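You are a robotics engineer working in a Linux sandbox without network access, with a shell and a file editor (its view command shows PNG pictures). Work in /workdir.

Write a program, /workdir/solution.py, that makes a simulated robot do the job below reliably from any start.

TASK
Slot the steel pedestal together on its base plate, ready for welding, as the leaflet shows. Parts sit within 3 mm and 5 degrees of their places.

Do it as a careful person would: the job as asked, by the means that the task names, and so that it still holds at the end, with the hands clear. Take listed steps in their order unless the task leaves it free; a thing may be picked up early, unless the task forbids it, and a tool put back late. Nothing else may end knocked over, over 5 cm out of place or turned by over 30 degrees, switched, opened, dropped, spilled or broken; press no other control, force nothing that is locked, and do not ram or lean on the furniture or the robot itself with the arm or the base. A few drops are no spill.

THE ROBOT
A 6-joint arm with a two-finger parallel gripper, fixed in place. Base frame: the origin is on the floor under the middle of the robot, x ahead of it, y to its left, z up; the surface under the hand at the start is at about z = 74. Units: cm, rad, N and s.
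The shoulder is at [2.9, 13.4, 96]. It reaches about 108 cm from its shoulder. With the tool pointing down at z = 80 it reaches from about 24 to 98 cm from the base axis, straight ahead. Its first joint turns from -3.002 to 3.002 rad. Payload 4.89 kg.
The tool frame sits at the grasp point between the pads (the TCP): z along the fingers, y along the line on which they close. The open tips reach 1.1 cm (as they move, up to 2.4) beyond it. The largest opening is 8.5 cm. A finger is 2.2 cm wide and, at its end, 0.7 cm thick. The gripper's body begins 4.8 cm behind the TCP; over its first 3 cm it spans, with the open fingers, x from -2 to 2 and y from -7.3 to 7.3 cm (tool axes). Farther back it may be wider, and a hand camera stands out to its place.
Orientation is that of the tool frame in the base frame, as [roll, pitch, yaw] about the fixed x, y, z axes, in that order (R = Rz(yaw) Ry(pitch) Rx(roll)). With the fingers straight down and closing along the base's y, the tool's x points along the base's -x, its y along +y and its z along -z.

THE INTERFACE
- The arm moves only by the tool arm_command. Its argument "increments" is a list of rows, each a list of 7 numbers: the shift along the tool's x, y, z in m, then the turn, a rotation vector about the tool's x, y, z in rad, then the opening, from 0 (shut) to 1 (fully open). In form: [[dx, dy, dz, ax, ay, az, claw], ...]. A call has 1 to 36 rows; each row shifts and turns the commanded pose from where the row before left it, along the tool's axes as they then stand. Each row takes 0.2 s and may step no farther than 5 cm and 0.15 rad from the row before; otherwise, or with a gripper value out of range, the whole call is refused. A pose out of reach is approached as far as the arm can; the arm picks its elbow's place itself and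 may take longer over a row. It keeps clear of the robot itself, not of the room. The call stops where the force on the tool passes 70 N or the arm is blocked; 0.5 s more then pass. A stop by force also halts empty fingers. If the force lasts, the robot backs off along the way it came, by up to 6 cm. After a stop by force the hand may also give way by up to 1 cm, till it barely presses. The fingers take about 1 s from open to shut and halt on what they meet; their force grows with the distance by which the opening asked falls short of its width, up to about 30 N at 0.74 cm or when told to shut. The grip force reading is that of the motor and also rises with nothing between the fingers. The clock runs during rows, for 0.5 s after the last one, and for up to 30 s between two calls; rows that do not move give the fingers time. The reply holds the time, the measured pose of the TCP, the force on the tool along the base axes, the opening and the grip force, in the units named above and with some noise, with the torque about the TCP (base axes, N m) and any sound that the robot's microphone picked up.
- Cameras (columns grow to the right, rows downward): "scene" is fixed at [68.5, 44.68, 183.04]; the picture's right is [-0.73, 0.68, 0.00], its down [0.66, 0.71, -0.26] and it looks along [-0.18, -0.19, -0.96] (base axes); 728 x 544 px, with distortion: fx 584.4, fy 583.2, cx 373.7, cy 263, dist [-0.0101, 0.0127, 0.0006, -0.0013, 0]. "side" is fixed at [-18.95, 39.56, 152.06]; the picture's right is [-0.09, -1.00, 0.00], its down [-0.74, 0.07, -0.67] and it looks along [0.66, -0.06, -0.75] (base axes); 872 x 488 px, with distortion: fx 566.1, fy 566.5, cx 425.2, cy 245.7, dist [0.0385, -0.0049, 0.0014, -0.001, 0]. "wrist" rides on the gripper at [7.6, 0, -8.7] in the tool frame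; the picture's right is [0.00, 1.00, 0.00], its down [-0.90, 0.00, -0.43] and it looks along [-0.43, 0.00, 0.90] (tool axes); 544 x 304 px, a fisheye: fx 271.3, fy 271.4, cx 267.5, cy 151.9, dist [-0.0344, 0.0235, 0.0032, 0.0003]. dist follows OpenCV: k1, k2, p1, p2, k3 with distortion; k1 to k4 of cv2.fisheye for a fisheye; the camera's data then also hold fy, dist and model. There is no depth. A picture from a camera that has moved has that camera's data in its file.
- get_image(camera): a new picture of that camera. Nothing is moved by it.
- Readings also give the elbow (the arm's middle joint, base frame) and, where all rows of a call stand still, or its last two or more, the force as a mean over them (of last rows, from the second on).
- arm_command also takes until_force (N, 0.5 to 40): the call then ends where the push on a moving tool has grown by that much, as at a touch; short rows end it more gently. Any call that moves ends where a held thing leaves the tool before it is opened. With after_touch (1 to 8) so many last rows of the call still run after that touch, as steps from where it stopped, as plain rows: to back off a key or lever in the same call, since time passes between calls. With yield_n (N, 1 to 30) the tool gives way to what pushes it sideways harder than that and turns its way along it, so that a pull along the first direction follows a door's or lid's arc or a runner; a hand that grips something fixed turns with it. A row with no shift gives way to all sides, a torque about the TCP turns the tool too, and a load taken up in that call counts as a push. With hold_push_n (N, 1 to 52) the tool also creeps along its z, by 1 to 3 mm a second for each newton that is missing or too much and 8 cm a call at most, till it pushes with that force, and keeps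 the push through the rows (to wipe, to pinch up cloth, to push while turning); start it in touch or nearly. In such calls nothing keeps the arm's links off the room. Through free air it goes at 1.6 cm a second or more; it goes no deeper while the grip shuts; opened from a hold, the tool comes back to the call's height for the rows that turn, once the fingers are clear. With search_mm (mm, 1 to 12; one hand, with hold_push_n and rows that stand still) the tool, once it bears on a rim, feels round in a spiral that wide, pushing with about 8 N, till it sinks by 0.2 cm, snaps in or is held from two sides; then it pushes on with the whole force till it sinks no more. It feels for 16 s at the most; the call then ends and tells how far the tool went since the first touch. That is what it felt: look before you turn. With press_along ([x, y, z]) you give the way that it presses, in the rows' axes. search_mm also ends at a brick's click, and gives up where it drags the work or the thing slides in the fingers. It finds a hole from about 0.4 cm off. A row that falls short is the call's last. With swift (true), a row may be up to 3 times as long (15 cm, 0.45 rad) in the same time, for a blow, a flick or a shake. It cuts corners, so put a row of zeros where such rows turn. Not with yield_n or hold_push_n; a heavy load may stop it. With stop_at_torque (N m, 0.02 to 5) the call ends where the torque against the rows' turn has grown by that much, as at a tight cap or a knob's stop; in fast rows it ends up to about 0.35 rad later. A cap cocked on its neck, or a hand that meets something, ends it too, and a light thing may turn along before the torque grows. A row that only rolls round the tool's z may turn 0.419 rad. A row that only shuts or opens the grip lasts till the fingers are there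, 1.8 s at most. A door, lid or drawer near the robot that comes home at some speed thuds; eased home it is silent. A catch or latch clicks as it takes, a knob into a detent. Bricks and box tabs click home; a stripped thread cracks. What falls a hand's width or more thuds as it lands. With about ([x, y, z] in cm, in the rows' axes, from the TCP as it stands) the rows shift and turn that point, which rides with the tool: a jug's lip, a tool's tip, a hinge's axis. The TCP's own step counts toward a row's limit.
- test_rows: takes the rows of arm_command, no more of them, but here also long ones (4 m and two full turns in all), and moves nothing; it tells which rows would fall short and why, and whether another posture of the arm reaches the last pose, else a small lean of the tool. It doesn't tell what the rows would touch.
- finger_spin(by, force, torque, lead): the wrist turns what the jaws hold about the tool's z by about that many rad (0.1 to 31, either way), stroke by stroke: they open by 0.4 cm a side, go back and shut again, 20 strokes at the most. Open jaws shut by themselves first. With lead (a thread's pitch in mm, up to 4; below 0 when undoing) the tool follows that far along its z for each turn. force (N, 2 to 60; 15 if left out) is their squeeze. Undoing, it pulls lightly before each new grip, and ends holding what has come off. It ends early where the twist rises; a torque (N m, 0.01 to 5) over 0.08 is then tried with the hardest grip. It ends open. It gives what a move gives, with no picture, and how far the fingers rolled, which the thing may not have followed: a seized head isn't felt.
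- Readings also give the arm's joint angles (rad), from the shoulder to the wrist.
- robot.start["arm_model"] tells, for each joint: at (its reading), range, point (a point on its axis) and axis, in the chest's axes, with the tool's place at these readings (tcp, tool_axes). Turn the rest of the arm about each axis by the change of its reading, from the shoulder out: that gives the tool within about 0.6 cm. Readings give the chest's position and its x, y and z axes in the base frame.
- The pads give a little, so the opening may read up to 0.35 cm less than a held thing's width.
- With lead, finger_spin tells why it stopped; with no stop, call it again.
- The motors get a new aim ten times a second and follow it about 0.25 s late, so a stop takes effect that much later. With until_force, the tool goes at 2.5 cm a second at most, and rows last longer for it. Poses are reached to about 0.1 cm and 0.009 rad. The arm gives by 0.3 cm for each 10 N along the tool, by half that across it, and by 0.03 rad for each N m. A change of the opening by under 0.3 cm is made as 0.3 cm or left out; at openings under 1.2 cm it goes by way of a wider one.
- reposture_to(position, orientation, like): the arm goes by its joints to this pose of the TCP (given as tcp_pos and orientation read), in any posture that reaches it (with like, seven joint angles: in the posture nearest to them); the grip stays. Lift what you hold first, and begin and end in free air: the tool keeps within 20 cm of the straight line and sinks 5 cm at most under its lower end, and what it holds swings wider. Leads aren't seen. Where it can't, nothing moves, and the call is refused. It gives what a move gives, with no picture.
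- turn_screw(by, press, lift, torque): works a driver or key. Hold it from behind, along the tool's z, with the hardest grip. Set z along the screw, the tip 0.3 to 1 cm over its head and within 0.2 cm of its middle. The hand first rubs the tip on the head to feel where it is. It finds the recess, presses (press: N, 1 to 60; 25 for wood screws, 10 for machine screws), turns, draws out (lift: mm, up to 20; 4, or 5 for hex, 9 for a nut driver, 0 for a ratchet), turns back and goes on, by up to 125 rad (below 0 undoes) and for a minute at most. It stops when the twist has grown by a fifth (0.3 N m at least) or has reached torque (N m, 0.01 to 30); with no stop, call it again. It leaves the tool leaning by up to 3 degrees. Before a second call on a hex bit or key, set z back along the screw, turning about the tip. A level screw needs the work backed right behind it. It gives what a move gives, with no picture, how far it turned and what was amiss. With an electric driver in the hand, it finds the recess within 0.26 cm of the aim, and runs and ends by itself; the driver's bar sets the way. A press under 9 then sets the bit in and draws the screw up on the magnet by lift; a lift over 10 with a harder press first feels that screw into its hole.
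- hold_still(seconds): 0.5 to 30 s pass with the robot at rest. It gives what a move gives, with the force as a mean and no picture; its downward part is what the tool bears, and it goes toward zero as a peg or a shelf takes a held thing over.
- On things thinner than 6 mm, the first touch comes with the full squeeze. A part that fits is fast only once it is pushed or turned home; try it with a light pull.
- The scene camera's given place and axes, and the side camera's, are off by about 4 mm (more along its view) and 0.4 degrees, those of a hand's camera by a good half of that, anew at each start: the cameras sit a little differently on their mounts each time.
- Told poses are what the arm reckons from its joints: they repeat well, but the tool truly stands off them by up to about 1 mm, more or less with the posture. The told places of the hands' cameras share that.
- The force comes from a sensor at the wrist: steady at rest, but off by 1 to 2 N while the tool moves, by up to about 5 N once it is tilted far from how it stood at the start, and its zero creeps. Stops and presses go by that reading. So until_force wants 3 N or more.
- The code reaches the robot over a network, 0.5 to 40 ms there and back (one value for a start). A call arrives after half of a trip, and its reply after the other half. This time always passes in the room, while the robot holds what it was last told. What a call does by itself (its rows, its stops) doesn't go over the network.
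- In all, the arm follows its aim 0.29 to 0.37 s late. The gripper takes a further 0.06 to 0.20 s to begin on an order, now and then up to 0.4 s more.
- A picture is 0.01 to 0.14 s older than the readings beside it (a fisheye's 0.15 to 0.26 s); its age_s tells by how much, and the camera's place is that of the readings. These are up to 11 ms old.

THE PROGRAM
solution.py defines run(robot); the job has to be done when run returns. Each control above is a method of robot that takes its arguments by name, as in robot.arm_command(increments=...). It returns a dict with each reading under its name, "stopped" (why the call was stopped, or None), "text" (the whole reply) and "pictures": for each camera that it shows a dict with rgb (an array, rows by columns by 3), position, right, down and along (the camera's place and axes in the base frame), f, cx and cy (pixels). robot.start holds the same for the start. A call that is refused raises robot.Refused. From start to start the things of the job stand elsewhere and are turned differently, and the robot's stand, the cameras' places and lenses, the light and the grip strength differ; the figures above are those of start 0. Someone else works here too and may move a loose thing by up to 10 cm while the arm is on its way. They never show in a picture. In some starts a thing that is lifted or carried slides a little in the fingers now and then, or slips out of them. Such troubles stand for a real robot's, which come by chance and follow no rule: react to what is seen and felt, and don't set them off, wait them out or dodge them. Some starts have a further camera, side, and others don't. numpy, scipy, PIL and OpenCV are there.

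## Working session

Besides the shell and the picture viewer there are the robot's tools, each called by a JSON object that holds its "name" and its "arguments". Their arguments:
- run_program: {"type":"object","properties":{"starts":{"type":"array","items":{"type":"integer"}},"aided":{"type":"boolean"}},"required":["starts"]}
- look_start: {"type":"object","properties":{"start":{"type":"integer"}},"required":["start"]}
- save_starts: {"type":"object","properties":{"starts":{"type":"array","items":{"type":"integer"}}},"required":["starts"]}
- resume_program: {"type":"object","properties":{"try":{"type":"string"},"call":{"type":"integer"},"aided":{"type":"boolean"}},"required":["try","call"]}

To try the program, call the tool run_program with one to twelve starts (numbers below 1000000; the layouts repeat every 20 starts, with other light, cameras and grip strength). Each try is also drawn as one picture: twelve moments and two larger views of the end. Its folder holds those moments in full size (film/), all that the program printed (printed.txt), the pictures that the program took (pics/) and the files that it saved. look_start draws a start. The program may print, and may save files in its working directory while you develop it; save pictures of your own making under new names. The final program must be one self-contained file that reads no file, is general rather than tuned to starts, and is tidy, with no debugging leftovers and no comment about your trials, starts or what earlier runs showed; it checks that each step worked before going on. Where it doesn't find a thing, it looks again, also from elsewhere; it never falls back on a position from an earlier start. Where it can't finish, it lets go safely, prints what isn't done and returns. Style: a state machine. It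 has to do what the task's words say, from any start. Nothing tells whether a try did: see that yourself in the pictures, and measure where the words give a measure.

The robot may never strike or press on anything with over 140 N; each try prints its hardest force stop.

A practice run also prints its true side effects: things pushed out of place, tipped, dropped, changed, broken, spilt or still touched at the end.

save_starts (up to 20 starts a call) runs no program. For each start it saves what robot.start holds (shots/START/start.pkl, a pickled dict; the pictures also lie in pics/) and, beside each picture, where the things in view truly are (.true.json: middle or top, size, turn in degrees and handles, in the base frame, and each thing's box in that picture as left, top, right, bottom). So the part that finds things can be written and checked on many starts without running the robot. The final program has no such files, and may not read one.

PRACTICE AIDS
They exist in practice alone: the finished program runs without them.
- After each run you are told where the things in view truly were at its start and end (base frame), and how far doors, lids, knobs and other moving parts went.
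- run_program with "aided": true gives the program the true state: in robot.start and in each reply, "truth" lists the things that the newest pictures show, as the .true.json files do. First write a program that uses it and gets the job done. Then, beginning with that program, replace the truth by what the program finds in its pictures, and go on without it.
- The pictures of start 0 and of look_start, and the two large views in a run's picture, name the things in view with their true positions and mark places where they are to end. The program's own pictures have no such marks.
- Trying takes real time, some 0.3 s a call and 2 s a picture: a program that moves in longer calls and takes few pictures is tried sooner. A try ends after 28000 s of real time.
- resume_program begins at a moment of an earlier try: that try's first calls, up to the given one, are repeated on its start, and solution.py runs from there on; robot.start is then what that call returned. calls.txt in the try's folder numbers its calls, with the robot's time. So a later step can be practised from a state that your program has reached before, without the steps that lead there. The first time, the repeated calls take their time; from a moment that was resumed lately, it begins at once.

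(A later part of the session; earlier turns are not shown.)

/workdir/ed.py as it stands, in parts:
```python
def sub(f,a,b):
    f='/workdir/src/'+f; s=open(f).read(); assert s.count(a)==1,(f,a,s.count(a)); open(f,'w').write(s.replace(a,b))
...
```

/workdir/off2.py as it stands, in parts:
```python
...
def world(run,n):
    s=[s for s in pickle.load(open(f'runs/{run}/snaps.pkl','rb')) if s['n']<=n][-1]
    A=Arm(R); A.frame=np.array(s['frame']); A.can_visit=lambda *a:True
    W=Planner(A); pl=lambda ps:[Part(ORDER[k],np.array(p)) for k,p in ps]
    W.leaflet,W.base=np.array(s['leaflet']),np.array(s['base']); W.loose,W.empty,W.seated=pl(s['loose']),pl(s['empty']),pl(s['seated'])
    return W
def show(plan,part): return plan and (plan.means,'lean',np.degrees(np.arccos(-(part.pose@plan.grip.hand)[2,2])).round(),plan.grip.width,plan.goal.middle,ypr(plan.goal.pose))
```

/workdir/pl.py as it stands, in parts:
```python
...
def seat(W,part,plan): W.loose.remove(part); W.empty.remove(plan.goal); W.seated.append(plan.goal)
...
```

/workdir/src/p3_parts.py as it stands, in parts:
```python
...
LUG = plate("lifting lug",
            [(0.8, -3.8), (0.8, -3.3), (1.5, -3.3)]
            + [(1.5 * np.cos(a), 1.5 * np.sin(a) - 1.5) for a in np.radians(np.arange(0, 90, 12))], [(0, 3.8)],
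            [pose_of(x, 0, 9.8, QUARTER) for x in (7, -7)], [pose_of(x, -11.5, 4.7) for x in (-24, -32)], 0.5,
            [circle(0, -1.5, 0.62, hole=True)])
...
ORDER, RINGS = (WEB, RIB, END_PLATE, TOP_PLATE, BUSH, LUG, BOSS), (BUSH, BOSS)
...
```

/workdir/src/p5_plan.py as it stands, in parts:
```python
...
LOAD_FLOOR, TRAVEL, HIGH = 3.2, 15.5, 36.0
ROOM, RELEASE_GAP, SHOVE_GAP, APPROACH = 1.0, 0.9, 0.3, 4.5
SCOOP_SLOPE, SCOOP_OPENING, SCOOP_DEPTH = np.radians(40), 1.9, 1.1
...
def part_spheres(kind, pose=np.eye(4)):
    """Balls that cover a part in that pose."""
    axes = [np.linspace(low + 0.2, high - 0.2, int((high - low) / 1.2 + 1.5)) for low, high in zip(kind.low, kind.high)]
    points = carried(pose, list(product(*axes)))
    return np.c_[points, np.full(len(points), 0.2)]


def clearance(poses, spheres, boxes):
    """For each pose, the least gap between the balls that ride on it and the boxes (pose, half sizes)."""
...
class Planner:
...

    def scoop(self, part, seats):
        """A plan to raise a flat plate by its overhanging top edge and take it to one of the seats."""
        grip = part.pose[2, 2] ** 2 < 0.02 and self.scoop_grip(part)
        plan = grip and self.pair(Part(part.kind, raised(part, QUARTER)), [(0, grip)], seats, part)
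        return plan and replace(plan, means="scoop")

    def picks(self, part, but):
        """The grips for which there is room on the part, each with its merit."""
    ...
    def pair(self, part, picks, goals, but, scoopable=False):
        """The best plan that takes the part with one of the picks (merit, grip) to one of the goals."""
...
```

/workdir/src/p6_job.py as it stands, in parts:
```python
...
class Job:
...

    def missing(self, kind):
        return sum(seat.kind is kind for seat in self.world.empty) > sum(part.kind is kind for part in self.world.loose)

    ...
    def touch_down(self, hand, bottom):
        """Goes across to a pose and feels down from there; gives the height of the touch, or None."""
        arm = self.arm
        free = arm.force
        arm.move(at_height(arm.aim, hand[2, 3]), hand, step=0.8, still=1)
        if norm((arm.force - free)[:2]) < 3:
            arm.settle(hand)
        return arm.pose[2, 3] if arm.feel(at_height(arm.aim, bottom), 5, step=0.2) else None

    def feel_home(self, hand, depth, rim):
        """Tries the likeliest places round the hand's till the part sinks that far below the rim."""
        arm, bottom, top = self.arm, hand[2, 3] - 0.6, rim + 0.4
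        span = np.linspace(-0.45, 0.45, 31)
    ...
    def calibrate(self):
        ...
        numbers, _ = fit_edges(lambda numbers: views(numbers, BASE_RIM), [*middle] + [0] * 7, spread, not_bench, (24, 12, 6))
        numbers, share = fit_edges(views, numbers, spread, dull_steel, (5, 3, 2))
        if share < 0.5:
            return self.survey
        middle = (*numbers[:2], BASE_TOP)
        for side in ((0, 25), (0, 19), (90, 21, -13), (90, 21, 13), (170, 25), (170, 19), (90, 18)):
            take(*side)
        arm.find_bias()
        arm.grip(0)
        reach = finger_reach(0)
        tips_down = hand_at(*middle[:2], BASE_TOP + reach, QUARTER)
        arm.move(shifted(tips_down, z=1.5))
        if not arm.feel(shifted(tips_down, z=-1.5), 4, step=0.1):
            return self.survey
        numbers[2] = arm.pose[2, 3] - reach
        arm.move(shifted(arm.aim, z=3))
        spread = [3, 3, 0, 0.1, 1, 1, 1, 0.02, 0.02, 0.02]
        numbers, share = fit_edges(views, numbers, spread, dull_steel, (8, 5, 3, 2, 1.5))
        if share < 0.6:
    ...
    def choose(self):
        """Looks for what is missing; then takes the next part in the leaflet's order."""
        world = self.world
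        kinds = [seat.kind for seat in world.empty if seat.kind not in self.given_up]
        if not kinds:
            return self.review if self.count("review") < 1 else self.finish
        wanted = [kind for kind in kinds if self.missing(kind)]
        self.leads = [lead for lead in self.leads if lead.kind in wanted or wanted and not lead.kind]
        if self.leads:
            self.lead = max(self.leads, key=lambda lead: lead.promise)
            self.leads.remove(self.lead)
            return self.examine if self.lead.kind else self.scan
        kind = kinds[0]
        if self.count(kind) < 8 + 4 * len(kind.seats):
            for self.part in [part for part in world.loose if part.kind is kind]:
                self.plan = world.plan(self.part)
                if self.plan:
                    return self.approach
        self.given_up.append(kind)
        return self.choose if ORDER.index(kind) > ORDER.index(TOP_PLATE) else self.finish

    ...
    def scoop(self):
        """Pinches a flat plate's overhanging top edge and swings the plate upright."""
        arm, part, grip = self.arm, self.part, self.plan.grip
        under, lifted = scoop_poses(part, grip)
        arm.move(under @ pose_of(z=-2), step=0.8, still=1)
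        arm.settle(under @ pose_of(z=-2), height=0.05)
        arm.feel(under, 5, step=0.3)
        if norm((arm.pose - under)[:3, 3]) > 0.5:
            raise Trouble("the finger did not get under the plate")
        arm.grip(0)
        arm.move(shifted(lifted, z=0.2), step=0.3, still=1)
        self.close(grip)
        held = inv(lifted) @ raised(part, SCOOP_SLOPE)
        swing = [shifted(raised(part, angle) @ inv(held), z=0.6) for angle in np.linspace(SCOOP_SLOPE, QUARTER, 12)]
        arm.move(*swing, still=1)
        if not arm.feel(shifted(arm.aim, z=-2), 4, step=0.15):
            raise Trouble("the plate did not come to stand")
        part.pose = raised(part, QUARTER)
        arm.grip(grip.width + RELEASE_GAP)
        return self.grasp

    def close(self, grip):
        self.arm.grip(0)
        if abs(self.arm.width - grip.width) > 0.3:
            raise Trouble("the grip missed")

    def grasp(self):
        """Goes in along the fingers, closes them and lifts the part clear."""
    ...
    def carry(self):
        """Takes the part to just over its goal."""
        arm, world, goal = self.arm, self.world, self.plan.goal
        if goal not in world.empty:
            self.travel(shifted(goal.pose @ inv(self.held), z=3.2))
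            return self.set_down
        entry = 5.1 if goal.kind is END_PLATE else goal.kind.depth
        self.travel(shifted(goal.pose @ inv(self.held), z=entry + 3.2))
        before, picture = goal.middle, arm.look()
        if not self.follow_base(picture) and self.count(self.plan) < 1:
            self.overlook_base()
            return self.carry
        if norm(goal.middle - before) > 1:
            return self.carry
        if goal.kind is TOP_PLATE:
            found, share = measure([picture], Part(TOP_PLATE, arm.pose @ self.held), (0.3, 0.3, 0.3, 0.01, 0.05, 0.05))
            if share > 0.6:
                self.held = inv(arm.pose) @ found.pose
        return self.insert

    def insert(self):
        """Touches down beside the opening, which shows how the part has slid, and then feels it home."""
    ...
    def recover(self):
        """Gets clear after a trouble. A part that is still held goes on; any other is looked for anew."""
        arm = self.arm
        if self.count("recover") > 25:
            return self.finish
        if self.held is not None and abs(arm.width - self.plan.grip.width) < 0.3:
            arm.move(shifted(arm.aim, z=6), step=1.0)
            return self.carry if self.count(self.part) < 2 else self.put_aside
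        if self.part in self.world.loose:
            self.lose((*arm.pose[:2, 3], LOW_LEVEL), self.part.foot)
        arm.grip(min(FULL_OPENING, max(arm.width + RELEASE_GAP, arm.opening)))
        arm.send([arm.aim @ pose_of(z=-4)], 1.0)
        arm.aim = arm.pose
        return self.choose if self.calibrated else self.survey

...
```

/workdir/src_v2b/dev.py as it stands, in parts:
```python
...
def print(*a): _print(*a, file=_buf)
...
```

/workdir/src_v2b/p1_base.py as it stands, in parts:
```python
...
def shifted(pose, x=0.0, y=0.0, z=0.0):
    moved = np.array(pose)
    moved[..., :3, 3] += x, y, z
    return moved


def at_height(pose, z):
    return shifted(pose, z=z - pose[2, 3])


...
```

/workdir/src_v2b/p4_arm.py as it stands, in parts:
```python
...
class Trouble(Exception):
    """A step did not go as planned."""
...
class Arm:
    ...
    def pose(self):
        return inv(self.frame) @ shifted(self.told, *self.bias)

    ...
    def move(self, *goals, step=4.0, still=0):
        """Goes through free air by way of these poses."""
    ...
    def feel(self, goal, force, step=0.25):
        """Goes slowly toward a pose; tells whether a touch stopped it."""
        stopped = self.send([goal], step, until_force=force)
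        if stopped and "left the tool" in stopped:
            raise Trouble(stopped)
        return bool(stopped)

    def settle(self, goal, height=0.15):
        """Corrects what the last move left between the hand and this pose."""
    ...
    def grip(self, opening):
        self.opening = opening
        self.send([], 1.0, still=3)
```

```bash
cd /workdir; cat src/dev.py; cat off2.py; cat lg.py; cat q15.py; cat sm.py; cat t7.py; cat ed.py; cat x_pat.py; ls runs | tail -30
```

```text
# ======== development hooks (not part of the program)
import time as _time, io as _io
_buf = _io.StringIO(); _print = print
def print(*a): _print(*a, file=_buf)
_J = {}
def _r(a, n=2): return np.round(np.array(a, float), n).tolist()
def _ypr(P): return _r(np.degrees(Rotation.from_matrix(P[:3, :3]).as_euler("xyz"))[::-1], 1)
def _desc(p): return p and f"{p.kind.name} {_r(p.middle)} ypr {_ypr(p.pose)}"
def _hand(P): return f"{_r(P[:3, 3], 1)} lean {np.degrees(np.arccos(np.clip(-P[2, 2], -1, 1))):.0f} twist {np.degrees(_J['job'].arm.twist(P)):.0f}"
def _wrap(name, show, cls=None):
    f = getattr(cls, name) if cls else globals()[name]
    def g(*a, **k):
        r = f(*a, **k); s = show(r, a)
        if s is not None: print("    ", name, s)
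        return r
    if cls: setattr(cls, name, g)
    else: globals()[name] = g
_wrap("fit_edges", lambda r, a: (_r(r[0], 3), round(float(r[1]), 2)) if _J["state"] in ("calibrate", "approach", "carry", "inspect", "review") else None)
_wrap("find_fixture", lambda r, a: (_r(r[0][:3, 3]), _ypr(r[0]), round(float(r[1]), 2)))
_wrap("find_leaflet", lambda r, a: (_r(r[0][:3, 3]), _ypr(r[0]), round(float(r[1]), 2)))
_wrap("sightings", lambda r, a: (a[1].name, [(round(float(s), 2), _r(p.middle[:2], 0), round(p.rest, 1)) for s, p in r[:5]]) if _J["state"] == "scan" else None)
_wrap("find", lambda r, a: (a[1].name, _r(a[2], 1), _desc(r), _true(r or Part(a[1], pose_of(*a[2])))), Job)
_wrap("plan", lambda r, a: (_desc(a[1]), r and (r.means if r.means != "grasp" else "", "pick", _hand(a[1].pose @ r.grip.hand), "w", r.grip.width, "tips", _r(r.grip.tips[:3, 3]), "to", _desc(r.goal), _hand(r.goal.pose @ r.grip.hand))), Planner)
_wrap("move_base", lambda r, a: (_r(a[1][:2, 3]), _ypr(a[1])[0]), Planner)
_wrap("find_bias", lambda r, a: _r(a[0].bias, 3), Arm)
def _true(part):
    J = _J["job"]; T = _J.get("truth")
    c = [(carried(inv(J.arm.frame), t["centre"]), t) for t in T or [] if part.kind.name in t["name"]]
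    if not c: return ""
    q, t = min(c, key=lambda c: norm(c[0] - part.middle))
    return f"TRUE-exp {_r(q - part.middle)} at {_r(q)} yaw {t['yaw']} tilt {t['tilt']}"
class _Spy:
    def __init__(s, r): s._r = r; s.n = 0; s.log = []; s.touches = 0; s.snaps = []
    def __getattr__(s, k):
        v = getattr(s._r, k)
        if k in ("start", "Refused") or not callable(v): return v
        def f(**kw):
            s.touches += kw.get("until_force") == 5
            o = _J["inject"](s, v, kw) if k == "arm_command" and "inject" in _J else v(**kw)
            s.n += 1; J = _J.get("job")
            if k == "test_rows":
                if o.get("would fall short"): print("     test_rows:", str(o["would fall short"])[:200])
            elif k == "get_image" and J:
                A = J.arm; p = J.part or (J.plan and J.plan.goal if _J["state"] == "inspect" else None); _J["truth"] = o.get("truth")
                s.log.append(dict(n=s.n, cam=kw["camera"], frame=A.frame.copy(), mount=A.mount.copy(), tcp=A.pose, held=None if J.held is None else J.held.copy(), state=_J.get("state"),
                                  kind=p and p.kind.name, part=p and p.pose.copy(), truth=o.get("truth"), width=A.width, leaflet=J.world.leaflet))
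                msg = _true(Part(p.kind, A.pose @ J.held) if J.held is not None else p) if p else ""
                print(f"   [{s.n}] pic {kw['camera']} tcp {_r(A.pose[:3, 3])} {msg}")
            elif J and (o.get("stopped") or "until_force" in kw or norm(o["contact_force"][:2]) > 5 or _J["state"] in ("scoop", "release", "shove")):
                P = inv(J.arm.frame) @ pose_of(*(o["tcp_pos"] + J.arm.bias), *o["orientation"][::-1])
                print(f"   [{s.n}] t={o['clock']} {kw.get('until_force', '')} at {_r(P[:3, 3])} F {o['contact_force']} M {o['moment']} w {o['width']} | {str(o['stopped']).split(';')[0].replace('stopped in row','r').replace('the force on the tool changed by as much as was asked','F')}")
            return o
        return f
class _Abort(Exception): pass
def _state(name):
    f = getattr(Job, name)
    def g(self):
        _J["state"] = name
        _J["looks"] = _J.get("looks", 0) + 1 if name in ("scan", "examine", "choose") else 0
        if _J["looks"] > 2 * _J.get("patience", 1e9) and self.tries["recover"]: print("NOTE search aborted"); raise _Abort
        if name == "choose": self.arm.robot.snaps.append(_snap(self))
        else: print(f"== {name} {self.part.kind.name if self.part else ''} call {self.arm.robot.n} t={self.arm.reading.get('clock')} w={self.arm.width}" + (f" lead {self.lead.promise:.2f} {_r(self.lead.place, 1)}" if name in ("scan", "examine") else ""))
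        return f(self)
    setattr(Job, name, g)
for _n in "survey calibrate choose scan examine approach shove scoop grasp carry insert put_aside set_down release inspect review recover finish".split():
    if hasattr(Job, _n): _state(_n)
_fh = Job.feel_home
def _pr(s, hand, depth, rim):
    n = s.arm.robot.touches; r = _fh(s, hand, depth, rim)
    print("     PROBE", s.part.kind.name, r, "off", _r((s.arm.pose - hand)[:3, 3]), "touches", s.arm.robot.touches - n, "slide", round(rim - depth - hand[2, 3], 2)); return r
Job.feel_home = _pr
def _snap(J):
    A, W = J.arm, J.world; pl = lambda ps: [(ORDER.index(p.kind), p.pose.tolist()) for p in ps]
    return dict(n=A.robot.n, frame=A.frame.tolist(), mount=A.mount.tolist(), bias=A.bias.tolist(), leaflet=W.leaflet.tolist(), base=W.base.tolist(), loose=pl(W.loose), empty=pl(W.empty), seated=pl(W.seated), opening=float(A.opening),
                leads=[(float(l.promise), l.place.tolist(), l.kind and ORDER.index(l.kind), float(l.heading)) for l in J.leads])
def _restore(J, S):
    A, W = J.arm, J.world; pl = lambda ps: [Part(ORDER[k], np.array(p)) for k, p in ps]
    A.frame, A.mount, A.bias, W.leaflet, W.base = (np.array(S[k]) for k in ("frame", "mount", "bias", "leaflet", "base"))
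    W.loose, W.empty, W.seated = pl(S["loose"]), pl(S["empty"]), pl(S["seated"]); A.aim = A.pose; A.opening = S["opening"]
    J.leads = [Lead(p, np.array(q), None if k is None else ORDER[k], h) for p, q, k, h in S["leads"]]
    J.calibrated = True; J.survey = J.choose; A.robot.n = S["n"]
def run(robot):
    import pickle, traceback
    spy = _Spy(robot); job = _J["job"] = Job(spy); t = _time.time(); _J["state"] = ""
    try:
        if "resume" in _J: _restore(job, _J["resume"])
        if "setup" in _J: _J["setup"](job)
        job.run()
    except _Abort: pass
    except Exception: print("CRASH", traceback.format_exc())
    print("END real", round(_time.time() - t), "s; calls", spy.n, "pics", len(spy.log), "left", [s.kind.name for s in job.world.empty])
    pickle.dump(spy.log, open("log.pkl", "wb")); pickle.dump(spy.snaps, open("snaps.pkl", "wb"))
    open("full.txt", "w").write(_buf.getvalue())
    _print("\n".join(l[:130] for l in _buf.getvalue().split("\n") if l.startswith(("END", "CRASH", "Trace", "  File", "NOTE search")) or "Error" in l)[-500:])
exec(open('lg.py').read())
class R:
    start=dict(tcp_pos=[50,20,100],orientation=[3.14,0,3.14],width=8.5,pictures={})
def world(run,n):
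    s=[s for s in pickle.load(open(f'runs/{run}/snaps.pkl','rb')) if s['n']<=n][-1]
    A=Arm(R); A.frame=np.array(s['frame']); A.can_visit=lambda *a:True
    W=Planner(A); pl=lambda ps:[Part(ORDER[k],np.array(p)) for k,p in ps]
    W.leaflet,W.base=np.array(s['leaflet']),np.array(s['base']); W.loose,W.empty,W.seated=pl(s['loose']),pl(s['empty']),pl(s['seated'])
    return W
def show(plan,part): return plan and (plan.means,'lean',np.degrees(np.arccos(-(part.pose@plan.grip.hand)[2,2])).round(),plan.grip.width,plan.goal.middle,ypr(plan.goal.pose))
import pickle,json,glob,sys,os
exec(''.join(open(f).read() for f in sorted(glob.glob('/workdir/src/p[1-9]_*.py'))))
np.set_printoptions(precision=3,suppress=True,linewidth=170)
def rawpic(path):
    d=json.load(open(path[:-4]+'.json')); d['rgb']=cv2.imread(path)[:,:,::-1]; return Picture(d)
def runlog(name):
    d=f'/workdir/runs/{name}'; L=pickle.load(open(d+'/log.pkl','rb'))
    files=sorted(f for f in glob.glob(d+'/pics/*.png') if not os.path.basename(f).startswith('000')); files.sort(key=lambda f:int(os.path.basename(f).split('_')[0]))
    assert len(files)==len(L),(len(files),len(L))
    for e,f in zip(L,files): e['file']=f
    return L
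def pic(e):
    p=rawpic(e['file']); return p.posed(inv(e['frame'])@p.pose@(e['mount'] if e['cam']=='wrist' else np.eye(4)))
def dots(p,P,col=(255,0,0),im=None,r=1,s=1,g=.75):
    if im is None: im=cv2.resize((255*(p.rgb/255)**g).astype('u1'),None,fx=s,fy=s,interpolation=cv2.INTER_CUBIC)
    for q in p.project(P):
        cv2.circle(im,tuple(int((x+.5)*s) for x in np.clip(q,-1e4,1e4)),r,col,-1)
    return im
def sheet(ims,cols,out,scale=1):
    ims=[cv2.resize(i,None,fx=scale,fy=scale,interpolation=cv2.INTER_AREA if scale<1 else cv2.INTER_CUBIC) for i in ims]
    H=max(i.shape[0] for i in ims);W=max(i.shape[1] for i in ims)
    ims=[np.pad(i,((0,H-i.shape[0]),(0,W-i.shape[1]),(0,0))) for i in ims]
    while len(ims)%cols: ims.append(ims[0]*0)
    cv2.imwrite(out,np.vstack([np.hstack(ims[i:i+cols]) for i in range(0,len(ims),cols)])[:,:,::-1])
def label(im,t): cv2.putText(im,str(t),(3,14),0,.5,(255,255,0),1); return im
def ypr(P): return np.degrees(Rotation.from_matrix(P[:3,:3]).as_euler('xyz'))[::-1]
exec(open('off2.py').read())
import collections
from multiprocessing import Pool
def one(run):
    out=[]
    for e in runlog(run):
        if e['state']!='carry' or e['held'] is None: continue
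        W=world(run,e['n']); W.move_base(np.eye(4))
        J=Job.__new__(Job); J.world=W
        class A: pose=e['tcp']; width=e['width']
        J.arm=A; k=[k for k in ORDER if k.name==e['kind']][0]; J.part=Part(k,e['part']); J.held=e['held']; J.plan=Plan(None,Part(k,e['tcp']@e['held']))
        global fit_edges; rec=[]
        def fe(*a): r=FE(*a); rec.append(r); return r
        fit_edges=fe; J.follow_base(pic(e)); out.append((k.name,*rec[0][0],rec[0][1],run,e['n']))
    return out
FE=fit_edges
S=collections.defaultdict(list)
for o in Pool(2).map(one,[os.path.basename(r) for r in sorted(glob.glob('runs/019_*'))]):
    for r in o: S[r[0]].append(r[1:])
for k,v in S.items():
    a=np.array([r[:5] for r in v]); print(k,len(a),'max',abs(a[:,[0,1,3]]).max(0),'sd',a[:,[0,1,3]].std(0),'share',np.percentile(a[:,4],[0,5,50]),v[abs(a[:,:2]).max(1).argmax()][5:])
import sys,re,glob
for run in [r.split('/')[1] for a in sys.argv[1:] for r in sorted(glob.glob(f'runs/{a}*' if '_' not in a else f'runs/{a}'))]:
    L=open(f'runs/{run}/full.txt').read().split('\n'); line=[]
    for l in L:
        m=re.match(r'\s+PROBE (.*) (True|False) off (\[.*\]) touches (\d+) slide (\S+)',l)
        if m: o=eval(m[3]); line.append(f"{m[1].split()[1][0]}{m[4]}"+(f"(sl{m[5]})" if abs(float(m[5]))>.15 else '')+(f"[{o[0]},{o[1]}]" if int(m[4])>2 else '')+('' if m[2]=='True' else 'FAIL'))
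    print('#####',run,' '.join(line),'| scans',sum(l.startswith('== scan') for l in L),'exam',sum(l.startswith('== examine') for l in L),'base',[l.strip()[10:] for l in L if 'move_base' in l][-1:], 'maxF',max([sum(x*x for x in eval(m[1]))**.5 for l in L for m in [re.search(r' F (\[.*?\])',l)] if m]+[0]).__round__(1),L[-2][L[-2].find('left'):][:60])
    tr=False; prev=''
    for i,l in enumerate(L):
        o=None
        if l.startswith(('trouble','CRASH','NOTE','== put_aside')) or 'test_rows' in l or 'limit' in l:
            tr=True
            if 'in row 1: the held' not in l: o=l[:90]
        elif tr and l.startswith('     find ') and ', None, ' not in l:
            m=re.search(r"'(\w+ \w+) (\[.*?\]) ypr (\[.*?\])', '(?:TRUE-exp (\[.*?\]).*tilt (\d+))?",l); o=f"  found {m[1]} {m[2]} {m[3]} err {m[4]} tilt {m[5]}"
        elif tr and l.startswith('     plan'):
            m=re.search(r"\('(scoop|shove|)', 'pick', '\[.*?\] lean (\d+).*?'w', (?:np.float64\()?([\d.]+).*'to', '\w+ \w+ (\[.*?\]) ypr \[.*?, .*?, (.*?)\]",l); o=f"  plan {m[1]} lean {m[2]} w {m[3]} to {m[4]} roll {m[5]}" if m else '  NO PLAN'
        elif l.startswith('== inspect'): tr=False
        if o and o!=prev: print(f'  {i+1}',o); prev=o
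# offline: random flat drops of each plate kind at its stage; follow the plans till the part is seated
exec(open('t6.py').read().split("def margin")[0])
def stage(W,kind,done):
    while W.empty[0].kind is not kind or done>0:
        done-=W.empty[0].kind is kind
        s=W.empty.pop(0); W.seated.append(s); W.loose.remove(next(p for p in W.loose if p.kind is s.kind))
def trial(i):
    rng=np.random.default_rng(i); s=i%20; W=layout(s); kind=KINDS[(i//20)%len(KINDS)]; stage(W,kind,rng.integers(len(kind.seats)))
    part=next(p for p in W.loose if p.kind is kind); plan=W.plan(part)
    W.arm.aim=shifted(part.pose@plan.grip.hand,z=2); W.arm.opening=0
    R=W.route(shifted(plan.goal.pose@plan.grip.hand,z=(5.1 if part.kind in(RIB,END_PLATE) else part.kind.depth)+3.2),0,part,inv(plan.grip.hand))
    for _ in range(300):
        xy=R[rng.integers(len(R)),:2,3]+rng.normal(0,2.5,2); rest=rng.choice(kind.rests[1:] or kind.rests)
        p=Part(kind,pose_of(*xy,20,rng.uniform(0,7))@kind.resting(rest)); p=p.moved(z=W.support(p)-20)
        if clearance(shifted(p.pose[None],z=.1),part_spheres(kind),W.obstacles(part))[0]>0.05: break
    else: return None
    part.pose=p.pose; out=[f'{i} s{s} {kind.name} {p.middle.round(1)} {ypr(p.pose)[0]:.0f}']; t=time.time()
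    for step in range(6):
        plan=W.plan(part)
        if not plan: out.append('NO PLAN'); return False,out
        out.append(f'{plan.means}>{plan.goal.middle.round(0).astype(int)}')
        try:
            hand=scoop_poses(part,plan.grip)[0] if plan.means=='scoop' else part.pose@plan.grip.hand
            W.arm.aim=hand_at(*part.middle[:2],15,QUARTER); W.arm.opening=plan.grip.opening; W.route(hand@pose_of(z=-4.5),TRAVEL)
        except Trouble: out.append('NO ROUTE'); return False,out
        if plan.goal in W.empty: return True,out+[f'{time.time()-t:.1f}s']
        part.pose=plan.goal.pose
    return False,out+['LOOP']
KINDS=[ORDER[int(c)] for c in (sys.argv[2] if len(sys.argv)>2 else '0123456')]
if __name__=='__main__':
    import collections; C=collections.Counter()
    for r in Pool(2).imap(trial,range(int(sys.argv[1]))):
        if r:
            k=' '.join(r[1][0].split()[2:4]); C[k,r[0],'shove' in ' '.join(r[1])]+=1
            if not r[0] or len(sys.argv)>3: print(*r[1])
    print(sorted(C.items()))
def sub(f,a,b):
    f='/workdir/src/'+f; s=open(f).read(); assert s.count(a)==1,(f,a,s.count(a)); open(f,'w').write(s.replace(a,b))
def between(f,a,b,new):
    g='/workdir/src/'+f; s=open(g).read(); i=s.index(a); j=s.index(b,i) if b else len(s); open(g,'w').write(s[:i]+new+s[j:])
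_J["patience"]=60
018_start10
018_start13
018_start3
018_start5
018_start6
018_start8
019_start20
019_start21
019_start22
019_start23
019_start24
019_start25
019_start26
019_start27
019_start28
019_start29
019_start30
019_start31
020_start21
020_start24
020_start32
020_start33
020_start34
020_start35
020_start36
020_start37
020_start38
020_start39
020_start40
020_start41
```

View /workdir/start0/pics/000_side.png

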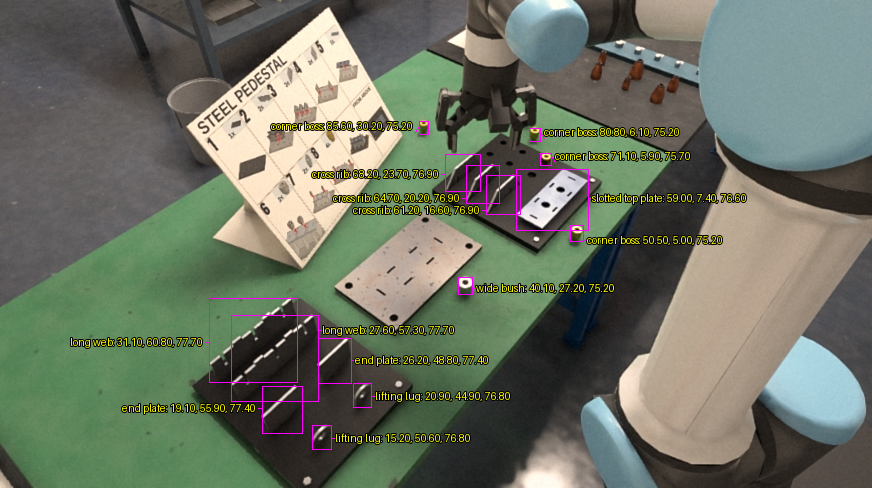

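```bash
cd /workdir; python3 sm.py 020_start35 020_start33 | cut -c1-200; grep -n "NO PLAN\|plan (" runs/020_start35/full.txt | tail -8 | cut -c1-260; cat t6.py
```

```text
##### 020_start35 w1 w1 r1(sl2.01) r1 r1 p1 p1 p1 b1 b1 l1 | scans 59 exam 17 base [] maxF 4.1 left ['lifting lug', 'corner boss', 'corner boss', 'corner b
  303 trouble: stopped in row 18: the held thing left the tool; the commanded pose is now the me
  309   found lifting lug [9.07, -10.24, 0.2] [160.2, 0.0, 90.0] err [0.06, -0.03, -0.04] tilt 90
  310   NO PLAN
  311   plan  lean 0 w 2.0 to [10.3, 5.2, 1.35] roll 0.0
  319 trouble: stopped in row 5: the held thing left the tool; the commanded pose is now the mea
  521 NOTE search aborted
##### 020_start33 w1 w1 r1 r1 r1 p1 p1 p1 b2 b1 l1 l1 b1 b1 b24(sl1.25)[-0.53,-0.08]FAIL b5[0.02,-0.09] b1 | scans 37 exam 21 base [] maxF 7.9 left []
  176 trouble: stopped in row 8: the held thing left the tool; the commanded pose is now the mea
  182   found end plate [-18.21, -1.23, 1.6] [158.7, -0.0, 90.0] err [-0.07, 0.12, -0.01] tilt 90
  183   plan  lean 0 w 5.9 to [24.4, -9.65, 3.1] roll 90.0
  199   found end plate [24.45, -9.72, 3.1] [179.9, -0.0, 90.0] err [-0.03, 0.15, -0.01] tilt 90
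  200   plan scoop lean 90 w 0.4 to [7.77, -0.0, 3.05] roll 0.0
  256 trouble: stopped in row 4: the held thing left the tool; the commanded pose is now the mea
  262   found top plate [29.51, -10.93, 2.66] [-0.3, 0.0, 0.0] err [-0.07, 0.15, -0.07] tilt 0
  263   plan  lean 0 w 5.6 to [0.0, 0.0, 6.25] roll 0.0
  436 == put_aside corner boss call 537 t=883.0 w=0.0
  595   found corner boss [-11.1, 5.46, 2.25] [0.8, -0.0, -0.0] err [-0.05, 0.15, -0.06] tilt 0
  596   plan  lean 0 w 2.0 to [-10.3, 5.2, 1.35] roll 0.0
197:     plan ('end plate [-33.0, -5.0, 3.45] ypr [0.0, 0.0, 0.0]', ('', 'pick', '[-33.0, -5.0, 5.6] lean 0 twist -59', 'w', 0.4, 'tips', [0.0, 0.0, -3.2], 'to', 'end plate [7.77, 0.0, 3.05] ypr [-90.0, 0.0, 0.0]', '[7.8, -0.0, 5.2] lean 0 twist -10'))
217:     plan ('top plate [29.5, -11.0, 2.65] ypr [0.0, 0.0, 0.0]', ('', 'pick', '[31.2, -11.0, 3.8] lean 0 twist 50', 'w', 5.6, 'tips', [1.7, 0.0, -1.05], 'to', 'top plate [0.0, 0.0, 6.25] ypr [0.0, 0.0, 0.0]', '[1.7, 0.0, 7.4] lean 0 twist 87'))
238:     plan ('wide bush [7.82, 17.82, 1.25] ypr [3.6, 0.0, 0.0]', ('', 'pick', '[7.8, 17.8, 3.5] lean 0 twist -1', 'w', 2.5, 'tips', [0.0, 0.0, -1.35], 'to', 'wide bush [2.75, 0.0, 6.85] ypr [10.0, 0.0, 0.0]', '[2.8, 0.0, 9.1] lean 0 twist -4'))
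257:     plan ('wide bush [43.05, 19.39, 1.25] ypr [-0.0, 0.0, -0.0]', ('', 'pick', '[43.0, 19.4, 3.5] lean 0 twist -3', 'w', 2.5, 'tips', [0.0, 0.0, -1.35], 'to', 'wide bush [-2.75, 0.0, 6.85] ypr [30.0, 0.0, 0.0]', '[-2.8, -0.0, 9.1] lean 0 twist 2'))
276:     plan ('lifting lug [-24.0, -11.5, 2.8] ypr [0.0, 0.0, 0.0]', ('', 'pick', '[-24.0, -11.5, 4.1] lean 0 twist -63', 'w', 0.4, 'tips', [0.0, 0.0, -2.99], 'to', 'lifting lug [-7.0, 0.0, 7.9] ypr [-90.0, 0.0, 0.0]', '[-7.0, -0.0, 9.2] lean 0 twist 6'))
295:     plan ('lifting lug [-32.0, -11.5, 2.8] ypr [0.0, 0.0, 0.0]', ('', 'pick', '[-32.0, -11.5, 4.1] lean 0 twist -56', 'w', 0.4, 'tips', [0.0, 0.0, -2.99], 'to', 'lifting lug [7.0, 0.0, 7.9] ypr [-90.0, 0.0, 0.0]', '[7.0, -0.0, 9.2] lean 0 twist -9'))
310:     plan ('lifting lug [9.07, -10.24, 0.2] ypr [160.2, 0.0, 90.0]', None)
311:     plan ('corner boss [37.91, -18.65, 1.25] ypr [-0.3, 0.0, -0.0]', ('', 'pick', '[37.9, -18.6, 3.5] lean 0 twist -14', 'w', 2.0, 'tips', [0.0, 0.0, -1.35], 'to', 'corner boss [10.3, 5.2, 1.35] ypr [10.0, 0.0, 0.0]', '[10.3, 5.2, 3.6] lean 0 twist 19'))
exec(open('pl.py').read().split("if __name__")[0])
from multiprocessing import Pool
def layout(s):
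    st=pickle.load(open(f'shots/{s}/start.pkl','rb'))
    T=json.load(open(glob.glob(f'shots/{s}/pics/*scene.true.json')[0])); T=T if isinstance(T,list) else T['things']
    cache=f'v/lay{s}.pkl'
    if not os.path.exists(cache):
        P=[Picture(d) for d in st['pictures'].values()]; P=[p.posed(pose_of(z=-74)@p.pose) for p in P]
        F,_=find_fixture(P); P=[p.posed(inv(F)@p.pose) for p in P]; Lf,sc=find_leaflet(P); pickle.dump((pose_of(z=74)@F,Lf,sc),open(cache,'wb'))
    F,Lf,sc=pickle.load(open(cache,'rb'))
    arm=Arm(FakeRobot()); arm.frame=F; arm.aim=hand_at(0,-5,20,QUARTER); W=Planner(arm); W.leaflet=Lf
    for t in T:
        k=BOSS if 'boss' in t['name'] else BUSH if 'bush' in t['name'] else None
        if k: c=carried(inv(F),t['centre']); W.loose.append(Part(k,pose_of(*c[:2],0 if c[2]<1.5 else .5)@k.resting(0)))
    return W
def margin(W,R,part=None,held=None):
    sp=hand_spheres(W.arm.opening)
    return f"n{len(R)} z{R[:,2,3].max():.0f} leaf{clearance(R,sp,leaflet_boxes(W.leaflet)).min():.1f} ext{np.hypot(*W.arm.posture(R)[:2]).max():.1f}"
def one(s):
    W=layout(s); out=[]
    while W.empty:
        part=next(p for p in W.loose if p.kind is W.empty[0].kind); plan=W.plan(part); t=time.time()
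        line=f"{s} {part.kind.name} "+show(W,part,plan)
        if not plan or plan.goal not in W.empty: out.append(line+' !!!'); break
        try:
            W.arm.opening=plan.grip.opening; R=W.route(part.pose@plan.grip.hand@pose_of(z=-4.5),TRAVEL); line+=' | '+margin(W,R)
            W.arm.aim=shifted(part.pose@plan.grip.hand,z=2); W.arm.opening=0
            R=W.route(shifted(plan.goal.pose@plan.grip.hand,z=(5.1 if part.kind in(RIB,END_PLATE) else part.kind.depth)+3.2),0,part,inv(plan.grip.hand)); line+=' | '+margin(W,R)+f' {time.time()-t:.1f}s'
        except Trouble as x: line+=' TROUBLE'
        W.arm.aim=shifted(plan.goal.pose@plan.grip.hand,z=8)
        if s==0 or 'TROUBLE' in line or part.kind in RINGS and (' lean0 ' not in line or 'z2' in line or 'z3' in line or 'leaf0' in line or 'leaf-' in line or 'ext79' in line or 'ext8' in line or '-1.35' not in line): out.append(line)
        seat(W,part,plan)
    return '\n'.join(out)
if __name__=='__main__':
    for o in Pool(2).imap(one,range(20)):
        if o: print(o)
```

```bash
cd /workdir; n=$(grep -n "== put_aside" runs/020_start33/full.txt | head -1 | cut -d: -f1); sed -n "$((n-48)),$((n+12))p" runs/020_start33/full.txt | cut -c1-200
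```

```text
== insert corner boss call 434 t=721.6 w=2.0
   [438] t=729.1 5 at [-10.77, -5.52, 4.56] F [-0.8, 0.3, 1.0] M [-0.05, -0.11, 0.02] w 2.0 | r 18: F
   [440] t=731.7 5 at [-10.3, -5.16, 4.45] F [-0.2, 0.3, 0.2] M [-0.05, -0.04, 0.0] w 2.0 | r 5: F
   [441] t=734.0 14 at [-10.3, -5.21, 3.65] F [-0.5, 0.0, 1.2] M [0.0, -0.06, 0.02] w 2.0 | r 8: F
     PROBE corner boss True off [-0.0, -0.01, 0.0] touches 1 slide 0.01
== release corner boss call 441 t=734.0 w=2.0
   [442] t=735.6  at [-10.3, -5.21, 3.65] F [-0.3, 0.3, 0.6] M [-0.03, -0.04, 0.02] w 2.97 | None
   [443] t=737.0  at [-10.31, -5.18, 7.62] F [-0.4, 0.5, -0.1] M [-0.08, -0.07, 0.01] w 2.97 | None
== inspect  call 443 t=737.0 w=2.97
   [445] pic wrist tcp [-10.33, -5.22, 11.6] TRUE-exp [-0.07, 0.14, -0.06] at [-10.37, -5.06, 1.29] yaw -2.0 tilt 0
     fit_edges ([0.012, -0.004, -0.0, 0.0, 0.0, -0.0], 0.94)
     plan ('corner boss [43.89, 17.08, 1.25] ypr [2.5, -0.0, -0.0]', ('', 'pick', '[43.9, 17.1, 3.5] lean 0 twist 5', 'w', 2.0, 'tips', [0.0, 0.0, -1.35], 'to', 'corner boss [-10.3, 5.2, 1.35] ypr [80
== approach corner boss call 446 t=738.2 w=2.97
   [448] pic wrist tcp [43.89, 17.25, 7.93] TRUE-exp [-0.03, 0.15, -0.06] at [43.86, 17.23, 1.19] yaw -11.0 tilt 0
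     fit_edges ([-0.089, 0.021, -0.0, -0.0, -0.0, 0.0], 0.94)
== grasp corner boss call 448 t=744.9 w=3.56
   [453] t=751.4 5 at [43.82, 17.1, 3.54] F [0.0, 0.1, 0.0] M [0.0, -0.01, 0.04] w 3.56 | None
== carry corner boss call 455 t=754.5 w=1.97
   [457] pic wrist tcp [-10.36, 5.37, 7.64] TRUE-exp [-0.09, 0.12, -0.06] at [-10.44, 5.47, 5.29] yaw 67.0 tilt 0
     fit_edges ([0.001, 0.005, 0.0, 0.001], 1.0)
== insert corner boss call 457 t=760.2 w=1.97
   [459] t=764.5 5 at [-10.9, 5.5, 5.79] F [-1.0, 0.5, 1.3] M [-0.09, -0.09, 0.03] w 2.0 | r 12: F
   [462] t=768.1 5 at [-10.24, 5.17, 5.85] F [-0.5, 0.0, 0.3] M [0.0, -0.09, 0.02] w 0.0 | r 5: F
   [465] t=772.7 5 at [-10.46, 5.23, 5.83] F [-0.6, 0.1, 0.3] M [0.0, -0.09, 0.02] w 0.0 | r 8: F
   [470] t=779.2 5 at [-10.3, 5.37, 5.84] F [-0.1, 0.4, 0.8] M [-0.05, -0.01, 0.04] w 0.0 | r 8: F
   [472] t=782.7 5 at [-10.41, 5.09, 5.84] F [-0.5, 0.7, 0.1] M [-0.11, -0.09, 0.05] w 0.0 | r 8: F
   [474] t=786.4 5 at [-10.14, 5.27, 5.85] F [-0.4, 0.5, 0.6] M [-0.06, -0.05, 0.02] w 0.0 | r 9: F
   [476] t=790.1 5 at [-10.23, 5.0, 5.85] F [-0.8, -0.4, 0.7] M [0.06, -0.1, 0.04] w 0.0 | r 9: F
   [481] t=796.9 5 at [-9.99, 5.1, 5.85] F [-0.4, 0.1, 0.3] M [-0.06, -0.05, 0.02] w 0.0 | r 9: F
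   [483] t=800.6 5 at [-10.49, 5.4, 5.86] F [-0.3, 0.0, 0.6] M [-0.02, -0.03, 0.03] w 0.0 | r 9: F
   [486] t=805.3 5 at [-10.28, 5.24, 5.86] F [-0.7, -0.2, 0.7] M [0.01, -0.08, 0.03] w 0.0 | r 9: F
   [489] t=809.9 5 at [-10.17, 5.43, 5.86] F [-0.4, -0.1, 0.6] M [-0.02, -0.06, 0.02] w 0.0 | r 8: F
   [491] t=813.6 5 at [-10.44, 4.97, 5.83] F [-0.3, 0.0, -0.3] M [0.01, -0.06, 0.05] w 0.0 | r 9: F
   [496] t=820.3 5 at [-10.58, 5.03, 5.84] F [-0.5, 0.3, 0.0] M [-0.05, -0.09, 0.02] w 0.0 | r 9: F
   [499] t=824.9 5 at [-10.62, 5.21, 5.86] F [-0.2, -0.2, 0.6] M [-0.02, -0.02, 0.04] w 0.0 | r 9: F
   [501] t=828.5 5 at [-10.39, 5.54, 5.85] F [-0.7, -0.2, 0.7] M [-0.01, -0.1, 0.03] w 0.0 | r 8: F
   [503] t=832.1 5 at [-9.94, 5.28, 5.84] F [-0.1, -0.2, 1.0] M [-0.01, -0.01, 0.03] w 0.0 | r 8: F
   [505] t=835.6 5 at [-10.1, 5.1, 5.84] F [-0.4, 0.1, 0.1] M [-0.01, -0.08, 0.03] w 0.0 | r 8: F
   [508] t=840.2 5 at [-10.29, 4.84, 5.86] F [-0.3, -0.1, 0.5] M [0.0, -0.03, 0.04] w 0.0 | r 8: F
   [510] t=843.8 5 at [-10.07, 4.9, 5.84] F [-0.1, 0.8, 0.5] M [-0.12, -0.03, 0.04] w 0.0 | r 9: F
   [512] t=847.5 5 at [-9.99, 5.39, 5.87] F [-0.3, 0.0, 0.9] M [-0.04, -0.02, 0.03] w 0.0 | r 9: F
   [517] t=854.3 5 at [-10.16, 5.61, 5.85] F [-0.3, 0.3, 0.2] M [-0.05, -0.03, 0.03] w 0.0 | r 10: F
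   [520] t=859.0 5 at [-10.63, 5.41, 5.85] F [-0.1, 0.6, -0.4] M [-0.08, -0.01, 0.04] w 0.0 | r 9: F
   [524] t=864.6 5 at [-10.52, 4.91, 5.84] F [-0.1, 0.1, 0.8] M [-0.04, -0.04, 0.04] w 0.0 | r 9: F
   [529] t=871.3 5 at [-10.61, 5.54, 5.88] F [-0.2, -0.1, 0.5] M [0.0, -0.02, 0.03] w 0.0 | r 9: F
   [534] t=878.0 5 at [-10.83, 5.12, 5.85] F [-0.4, -0.1, 0.5] M [0.01, -0.06, 0.02] w 0.0 | r 9: F
     PROBE corner boss False off [-0.53, -0.08, 2.21] touches 24 slide 1.25
   [537] pic wrist tcp [-0.01, -3.07, 20.01] TRUE-exp [-10.36, -1.98, -16.43] at [-10.37, -5.06, 1.29] yaw -2.0 tilt 0
== put_aside corner boss call 537 t=883.0 w=0.0
== carry corner boss call 538 t=883.0 w=0.0
== set_down corner boss call 539 t=885.8 w=0.0
   [540] t=891.8 4 at [0.11, -14.05, 2.64] F [-0.4, 0.0, -0.2] M [0.01, -0.06, 0.03] w 0.0 | None
== release corner boss call 540 t=891.8 w=0.0
   [541] t=893.6  at [0.11, -14.05, 2.64] F [-0.4, 0.2, 0.0] M [-0.01, -0.07, 0.03] w 2.89 | None
   [542] t=895.0  at [0.08, -14.05, 6.7] F [-0.3, 0.3, -0.6] M [-0.04, -0.06, 0.01] w 2.89 | None
== examine  call 542 t=895.0 w=2.89 lead 1.00 [0.0, -14.0, 0.0]
   [544] pic wrist tcp [-1.7, -15.44, 12.78] 
   [546] pic wrist tcp [-0.01, -16.32, 12.79] 
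   [548] pic wrist tcp [1.85, -15.54, 12.8] 
     find ('corner boss', [0.0, -14.0, 0.0], None, 'TRUE-exp [-10.37, 8.94, 2.54] at [-10.37, -5.06, 1.29] yaw -2.0 tilt 0')
== scan  call 548 t=902.8 w=8.53 lead 0.64 [2.0, -13.0, 0.7]
```

```bash
cd /workdir; cp -r src src_v3a; grep -h "^== \(insert\|release\|carry\)" runs/019_*/full.txt runs/020_*/full.txt | python3 -c "
import sys,re,collections
D=collections.defaultdict(list)
for l in sys.stdin:
    m=re.match(r'== (\w+) (\w+ \w+) call.*w=(\S+)',l); D[m[2],m[1]].append(float(m[3]))
for k,v in sorted(D.items()): print(k,len(v),sorted(collections.Counter(round(x,1) for x in v).items()), min(v))
"; cat pl.py | head -40
```

```text
('corner boss', 'carry') 98 [(0.0, 1), (1.9, 8), (2.0, 89)] 0.0
('corner boss', 'insert') 89 [(1.9, 7), (2.0, 82)] 1.94
('corner boss', 'release') 92 [(0.0, 1), (1.9, 9), (2.0, 82)] 0.0
('cross rib', 'carry') 75 [(0.4, 72), (5.0, 3)] 0.38
('cross rib', 'insert') 69 [(0.4, 69)] 0.38
('cross rib', 'release') 72 [(0.4, 69), (5.0, 3)] 0.38
('end plate', 'carry') 55 [(0.4, 51), (5.0, 1), (5.9, 3)] 0.38
('end plate', 'insert') 46 [(0.4, 46)] 0.38
('end plate', 'release') 50 [(0.4, 46), (5.0, 1), (5.9, 3)] 0.38
('lifting lug', 'carry') 50 [(0.4, 47), (0.5, 1), (3.7, 1), (3.8, 1)] 0.38
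('lifting lug', 'insert') 45 [(0.4, 45)] 0.38
('lifting lug', 'release') 47 [(0.4, 45), (3.7, 1), (3.8, 1)] 0.38
('long web', 'carry') 81 [(0.4, 78), (5.0, 3)] 0.38
('long web', 'insert') 61 [(0.4, 61)] 0.38
('long web', 'release') 64 [(0.4, 61), (5.0, 3)] 0.38
('top plate', 'carry') 24 [(5.6, 24)] 5.59
('top plate', 'insert') 23 [(5.6, 23)] 5.59
('top plate', 'release') 23 [(5.6, 23)] 5.59
('wide bush', 'carry') 54 [(2.5, 54)] 2.47
('wide bush', 'insert') 46 [(2.5, 46)] 2.47
('wide bush', 'release') 51 [(2.5, 51)] 2.47
exec(open('lg.py').read())
import time
class FakeRobot:
    start=dict(tcp_pos=[50,24,97],orientation=[3.141,0,-3.141],width=8.5,pictures={})
    Refused=ValueError
    def test_rows(self,increments): return {}
def world(name):
    L=pickle.load(open(f'runs/{name}/log.pkl','rb')); e=L[-1]
    arm=Arm(FakeRobot()); arm.frame=e['frame']; arm.aim=hand_at(0,-5,20,QUARTER); W=Planner(arm); W.leaflet=e['leaflet']; return W
def hd(W,P): return f"{P[:3,3].round(1)} h{np.degrees(np.arctan2(-P[0,1],P[1,1])):.0f} lean{np.degrees(np.arccos(np.clip(-P[2,2],-1,1))):.0f} tw{np.degrees(W.arm.twist(P)):.0f}"
def show(W,part,plan):
    if not plan: return 'NO PLAN'
    return f"{plan.means} tips{plan.grip.tips[:3,3].round(2)} w{plan.grip.width} pick {hd(W,part.pose@plan.grip.hand)} -> {plan.goal.middle.round(1)} {hd(W,plan.goal.pose@plan.grip.hand)}"
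def seat(W,part,plan): W.loose.remove(part); W.empty.remove(plan.goal); W.seated.append(plan.goal)
if __name__=='__main__':
  for name in sys.argv[1:]:
    W=world(name)
    W.loose+=[Part(k,pose_of(x,y,z)@k.resting(0)) for k,x,y,z in ((BUSH,2,-10,0),(BUSH,50,12,0),(BOSS,39,-3.5,.5),(BOSS,25,-18,0),(BOSS,46,3,0),(BOSS,33,22,0))]
    while W.empty:
        part=next(p for p in W.loose if p.kind is W.empty[0].kind); t=time.time(); plan=W.plan(part); t1=time.time()
        print(part.kind.name,show(W,part,plan),round(t1-t,2),end=' ')
        W.arm.aim=shifted(part.pose@plan.grip.hand,z=2); W.arm.opening=0
        R=W.route(shifted(plan.goal.pose@plan.grip.hand,z=(5.1 if part.kind in(RIB,END_PLATE) else part.kind.depth)+3.2),0,part,inv(plan.grip.hand))
        print('rows',len(R),'zmax',R[:,2,3].max().round(1),'y',R[:,1,3].min().round(),R[:,1,3].max().round(),round(time.time()-t1,2))
        seat(W,part,plan)
```

```bash
cd /workdir; cat > e1.py <<'EOF'
from ed import *
sub('p5_plan.py','''    def scoop(self, part, seats):
''','''    def next_move(self, kind):
        """A part of that kind and its plan; if all are hemmed in, a ring beside them and a plan that sets it aside."""
        parts = [part for part in self.loose if part.kind is kind]
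        for part in parts:
            if plan := self.plan(part):
                return part, plan

        def gap(other):
            return clearance(other.pose[None], part_spheres(other.kind), [part.box for part in parts])[0]

        for other in sorted(self.loose, key=gap):
            if other.kind in RINGS and other not in parts and gap(other) < ELBOW_ROOM:
                spots = [spot for spot in self.spots(other, other.rest) if gap(spot) > ELBOW_ROOM]
                if plan := self.pair(other, self.picks(other, other), spots, other):
                    return other, plan
        return None, None

    def scoop(self, part, seats):
''')
sub('p5_plan.py','''ROOM, RELEASE_GAP, SHOVE_GAP, APPROACH = 1.0, 0.9, 0.3, 4.5''','''ROOM, ELBOW_ROOM, RELEASE_GAP, SHOVE_GAP, APPROACH = 1.0, 7.0, 0.9, 0.3, 4.5''')
sub('p6_job.py','''            for self.part in [part for part in world.loose if part.kind is kind]:
                self.plan = world.plan(self.part)
                if self.plan:
                    return self.approach
''','''            self.part, self.plan = world.next_move(kind)
            if self.plan:
                return self.approach
''')
sub('p6_job.py','''    def close(self, grip):
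        self.arm.grip(0)
        if abs(self.arm.width - grip.width) > 0.3:
            raise Trouble("the grip missed")

''','')
sub('p6_job.py','''    def missing(self, kind):
''','''    def holding(self):
        return abs(self.arm.width - self.plan.grip.width) < 0.3

    def check_hold(self):
        if not self.holding():
            raise Trouble("the part is not between the fingers")

    def missing(self, kind):
''')
sub('p6_job.py','''        arm.move(shifted(lifted, z=0.2), step=0.3, still=1)
        self.close(grip)
''','''        arm.move(shifted(lifted, z=0.2), step=0.3, still=1)
        arm.grip(0)
        self.check_hold()
''')
sub('p6_job.py','''        self.close(grip)
        x, _, z''','''        arm.grip(0)
        self.check_hold()
        x, _, z''')
sub('p6_job.py','''            arm.settle(hand)
        return arm.pose[2, 3] if arm.feel(at_height(arm.aim, bottom), 5, step=0.2) else None
''','''            arm.settle(hand)
        self.check_hold()
        touched = arm.feel(at_height(arm.aim, bottom), 5, step=0.2)
        self.check_hold()
        return arm.pose[2, 3] if touched else None
''')
sub('p6_job.py','''        if self.held is not None and abs(arm.width - self.plan.grip.width) < 0.3:
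''','''        if self.held is not None and self.holding():
''')
sub('p6_job.py','''        arm, world, goal = self.arm, self.world, self.plan.goal
        if goal not in world.empty:
''','''        arm, world, goal = self.arm, self.world, self.plan.goal
        self.check_hold()
        if goal not in world.empty:
''')
EOF
python3 e1.py; python3 --version; cat > q16.py <<'EOF'
exec(open('off2.py').read())
W=world('020_start35',327)
p,plan=W.next_move(LUG); print(p.kind.name,p.middle,show(plan,p))
p.pose=plan.goal.pose
for i in range(4):
    p,plan=W.next_move(LUG); print(p.kind.name,p.middle,show(plan,p)); 
    if plan.goal in W.empty: break
    p.pose=plan.goal.pose
EOF
python3 q16.py
python3 - <<'EOF'
s=open('/workdir/t7.py').read()
s=s.replace("""    for step in range(6):
        plan=W.plan(part)
""","""    first=part; rest=[q for q in W.loose if q.kind is kind and q is not part]
    W.loose.remove(part); W.loose.insert(0,part)
    for step in range(9):
        part,plan=W.next_move(kind)
""").replace("""        if plan.goal in W.empty: return True,out+[f'{time.time()-t:.1f}s']
""","""        if part.kind is not kind: out.append('ASIDE')
        if plan.goal in W.empty:
            if part is first: return True,out+[f'{time.time()-t:.1f}s']
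            seat(W,part,plan); continue
""")
s=s.replace("'shove' in ' '.join(r[1])]+=1","'aside' if 'ASIDE' in r[1] else 'shove' if 'shove' in ' '.join(r[1]) else '']+=1")
open('/workdir/t7.py','w').write(s)
EOF
time python3 t7.py 420
```

```text
Python 3.13.15
corner boss [ 11.258 -11.04    1.25 ] ('grasp', 'lean', np.float64(0.0), 2.0, array([24.5 , -0.5 ,  2.65]), array([-10.,   0.,   0.]))
lifting lug [  9.066 -10.238   0.2  ] ('grasp', 'lean', np.float64(0.0), np.float64(3.0), array([ 40.896, -10.   ,   1.6  ]), array([90.,  0., 90.]))
lifting lug [ 40.896 -10.      1.6  ] ('scoop', 'lean', np.float64(90.0), 0.4, array([ 7.   , -0.   ,  7.896]), array([90.,  0.,  0.]))
223 s3 wide bush [ 2.5 -4.5  2.2] -80 grasp>[3 0 7] NO PLAN
[(('corner boss', True, ''), 59), (('corner boss', True, 'shove'), 1), (('cross rib', True, ''), 51), (('cross rib', True, 'shove'), 9), (('end plate', True, ''), 60), (('lifting lug', True, ''), 56), (('lifting lug', True, 'shove'), 4), (('long web', True, ''), 55), (('long web', True, 'shove'), 5), (('top plate', True, ''), 60), (('wide bush', False, ''), 1), (('wide bush', True, ''), 59)]
real	3m31.249s
user	6m50.470s
sys	0m0.494s
```

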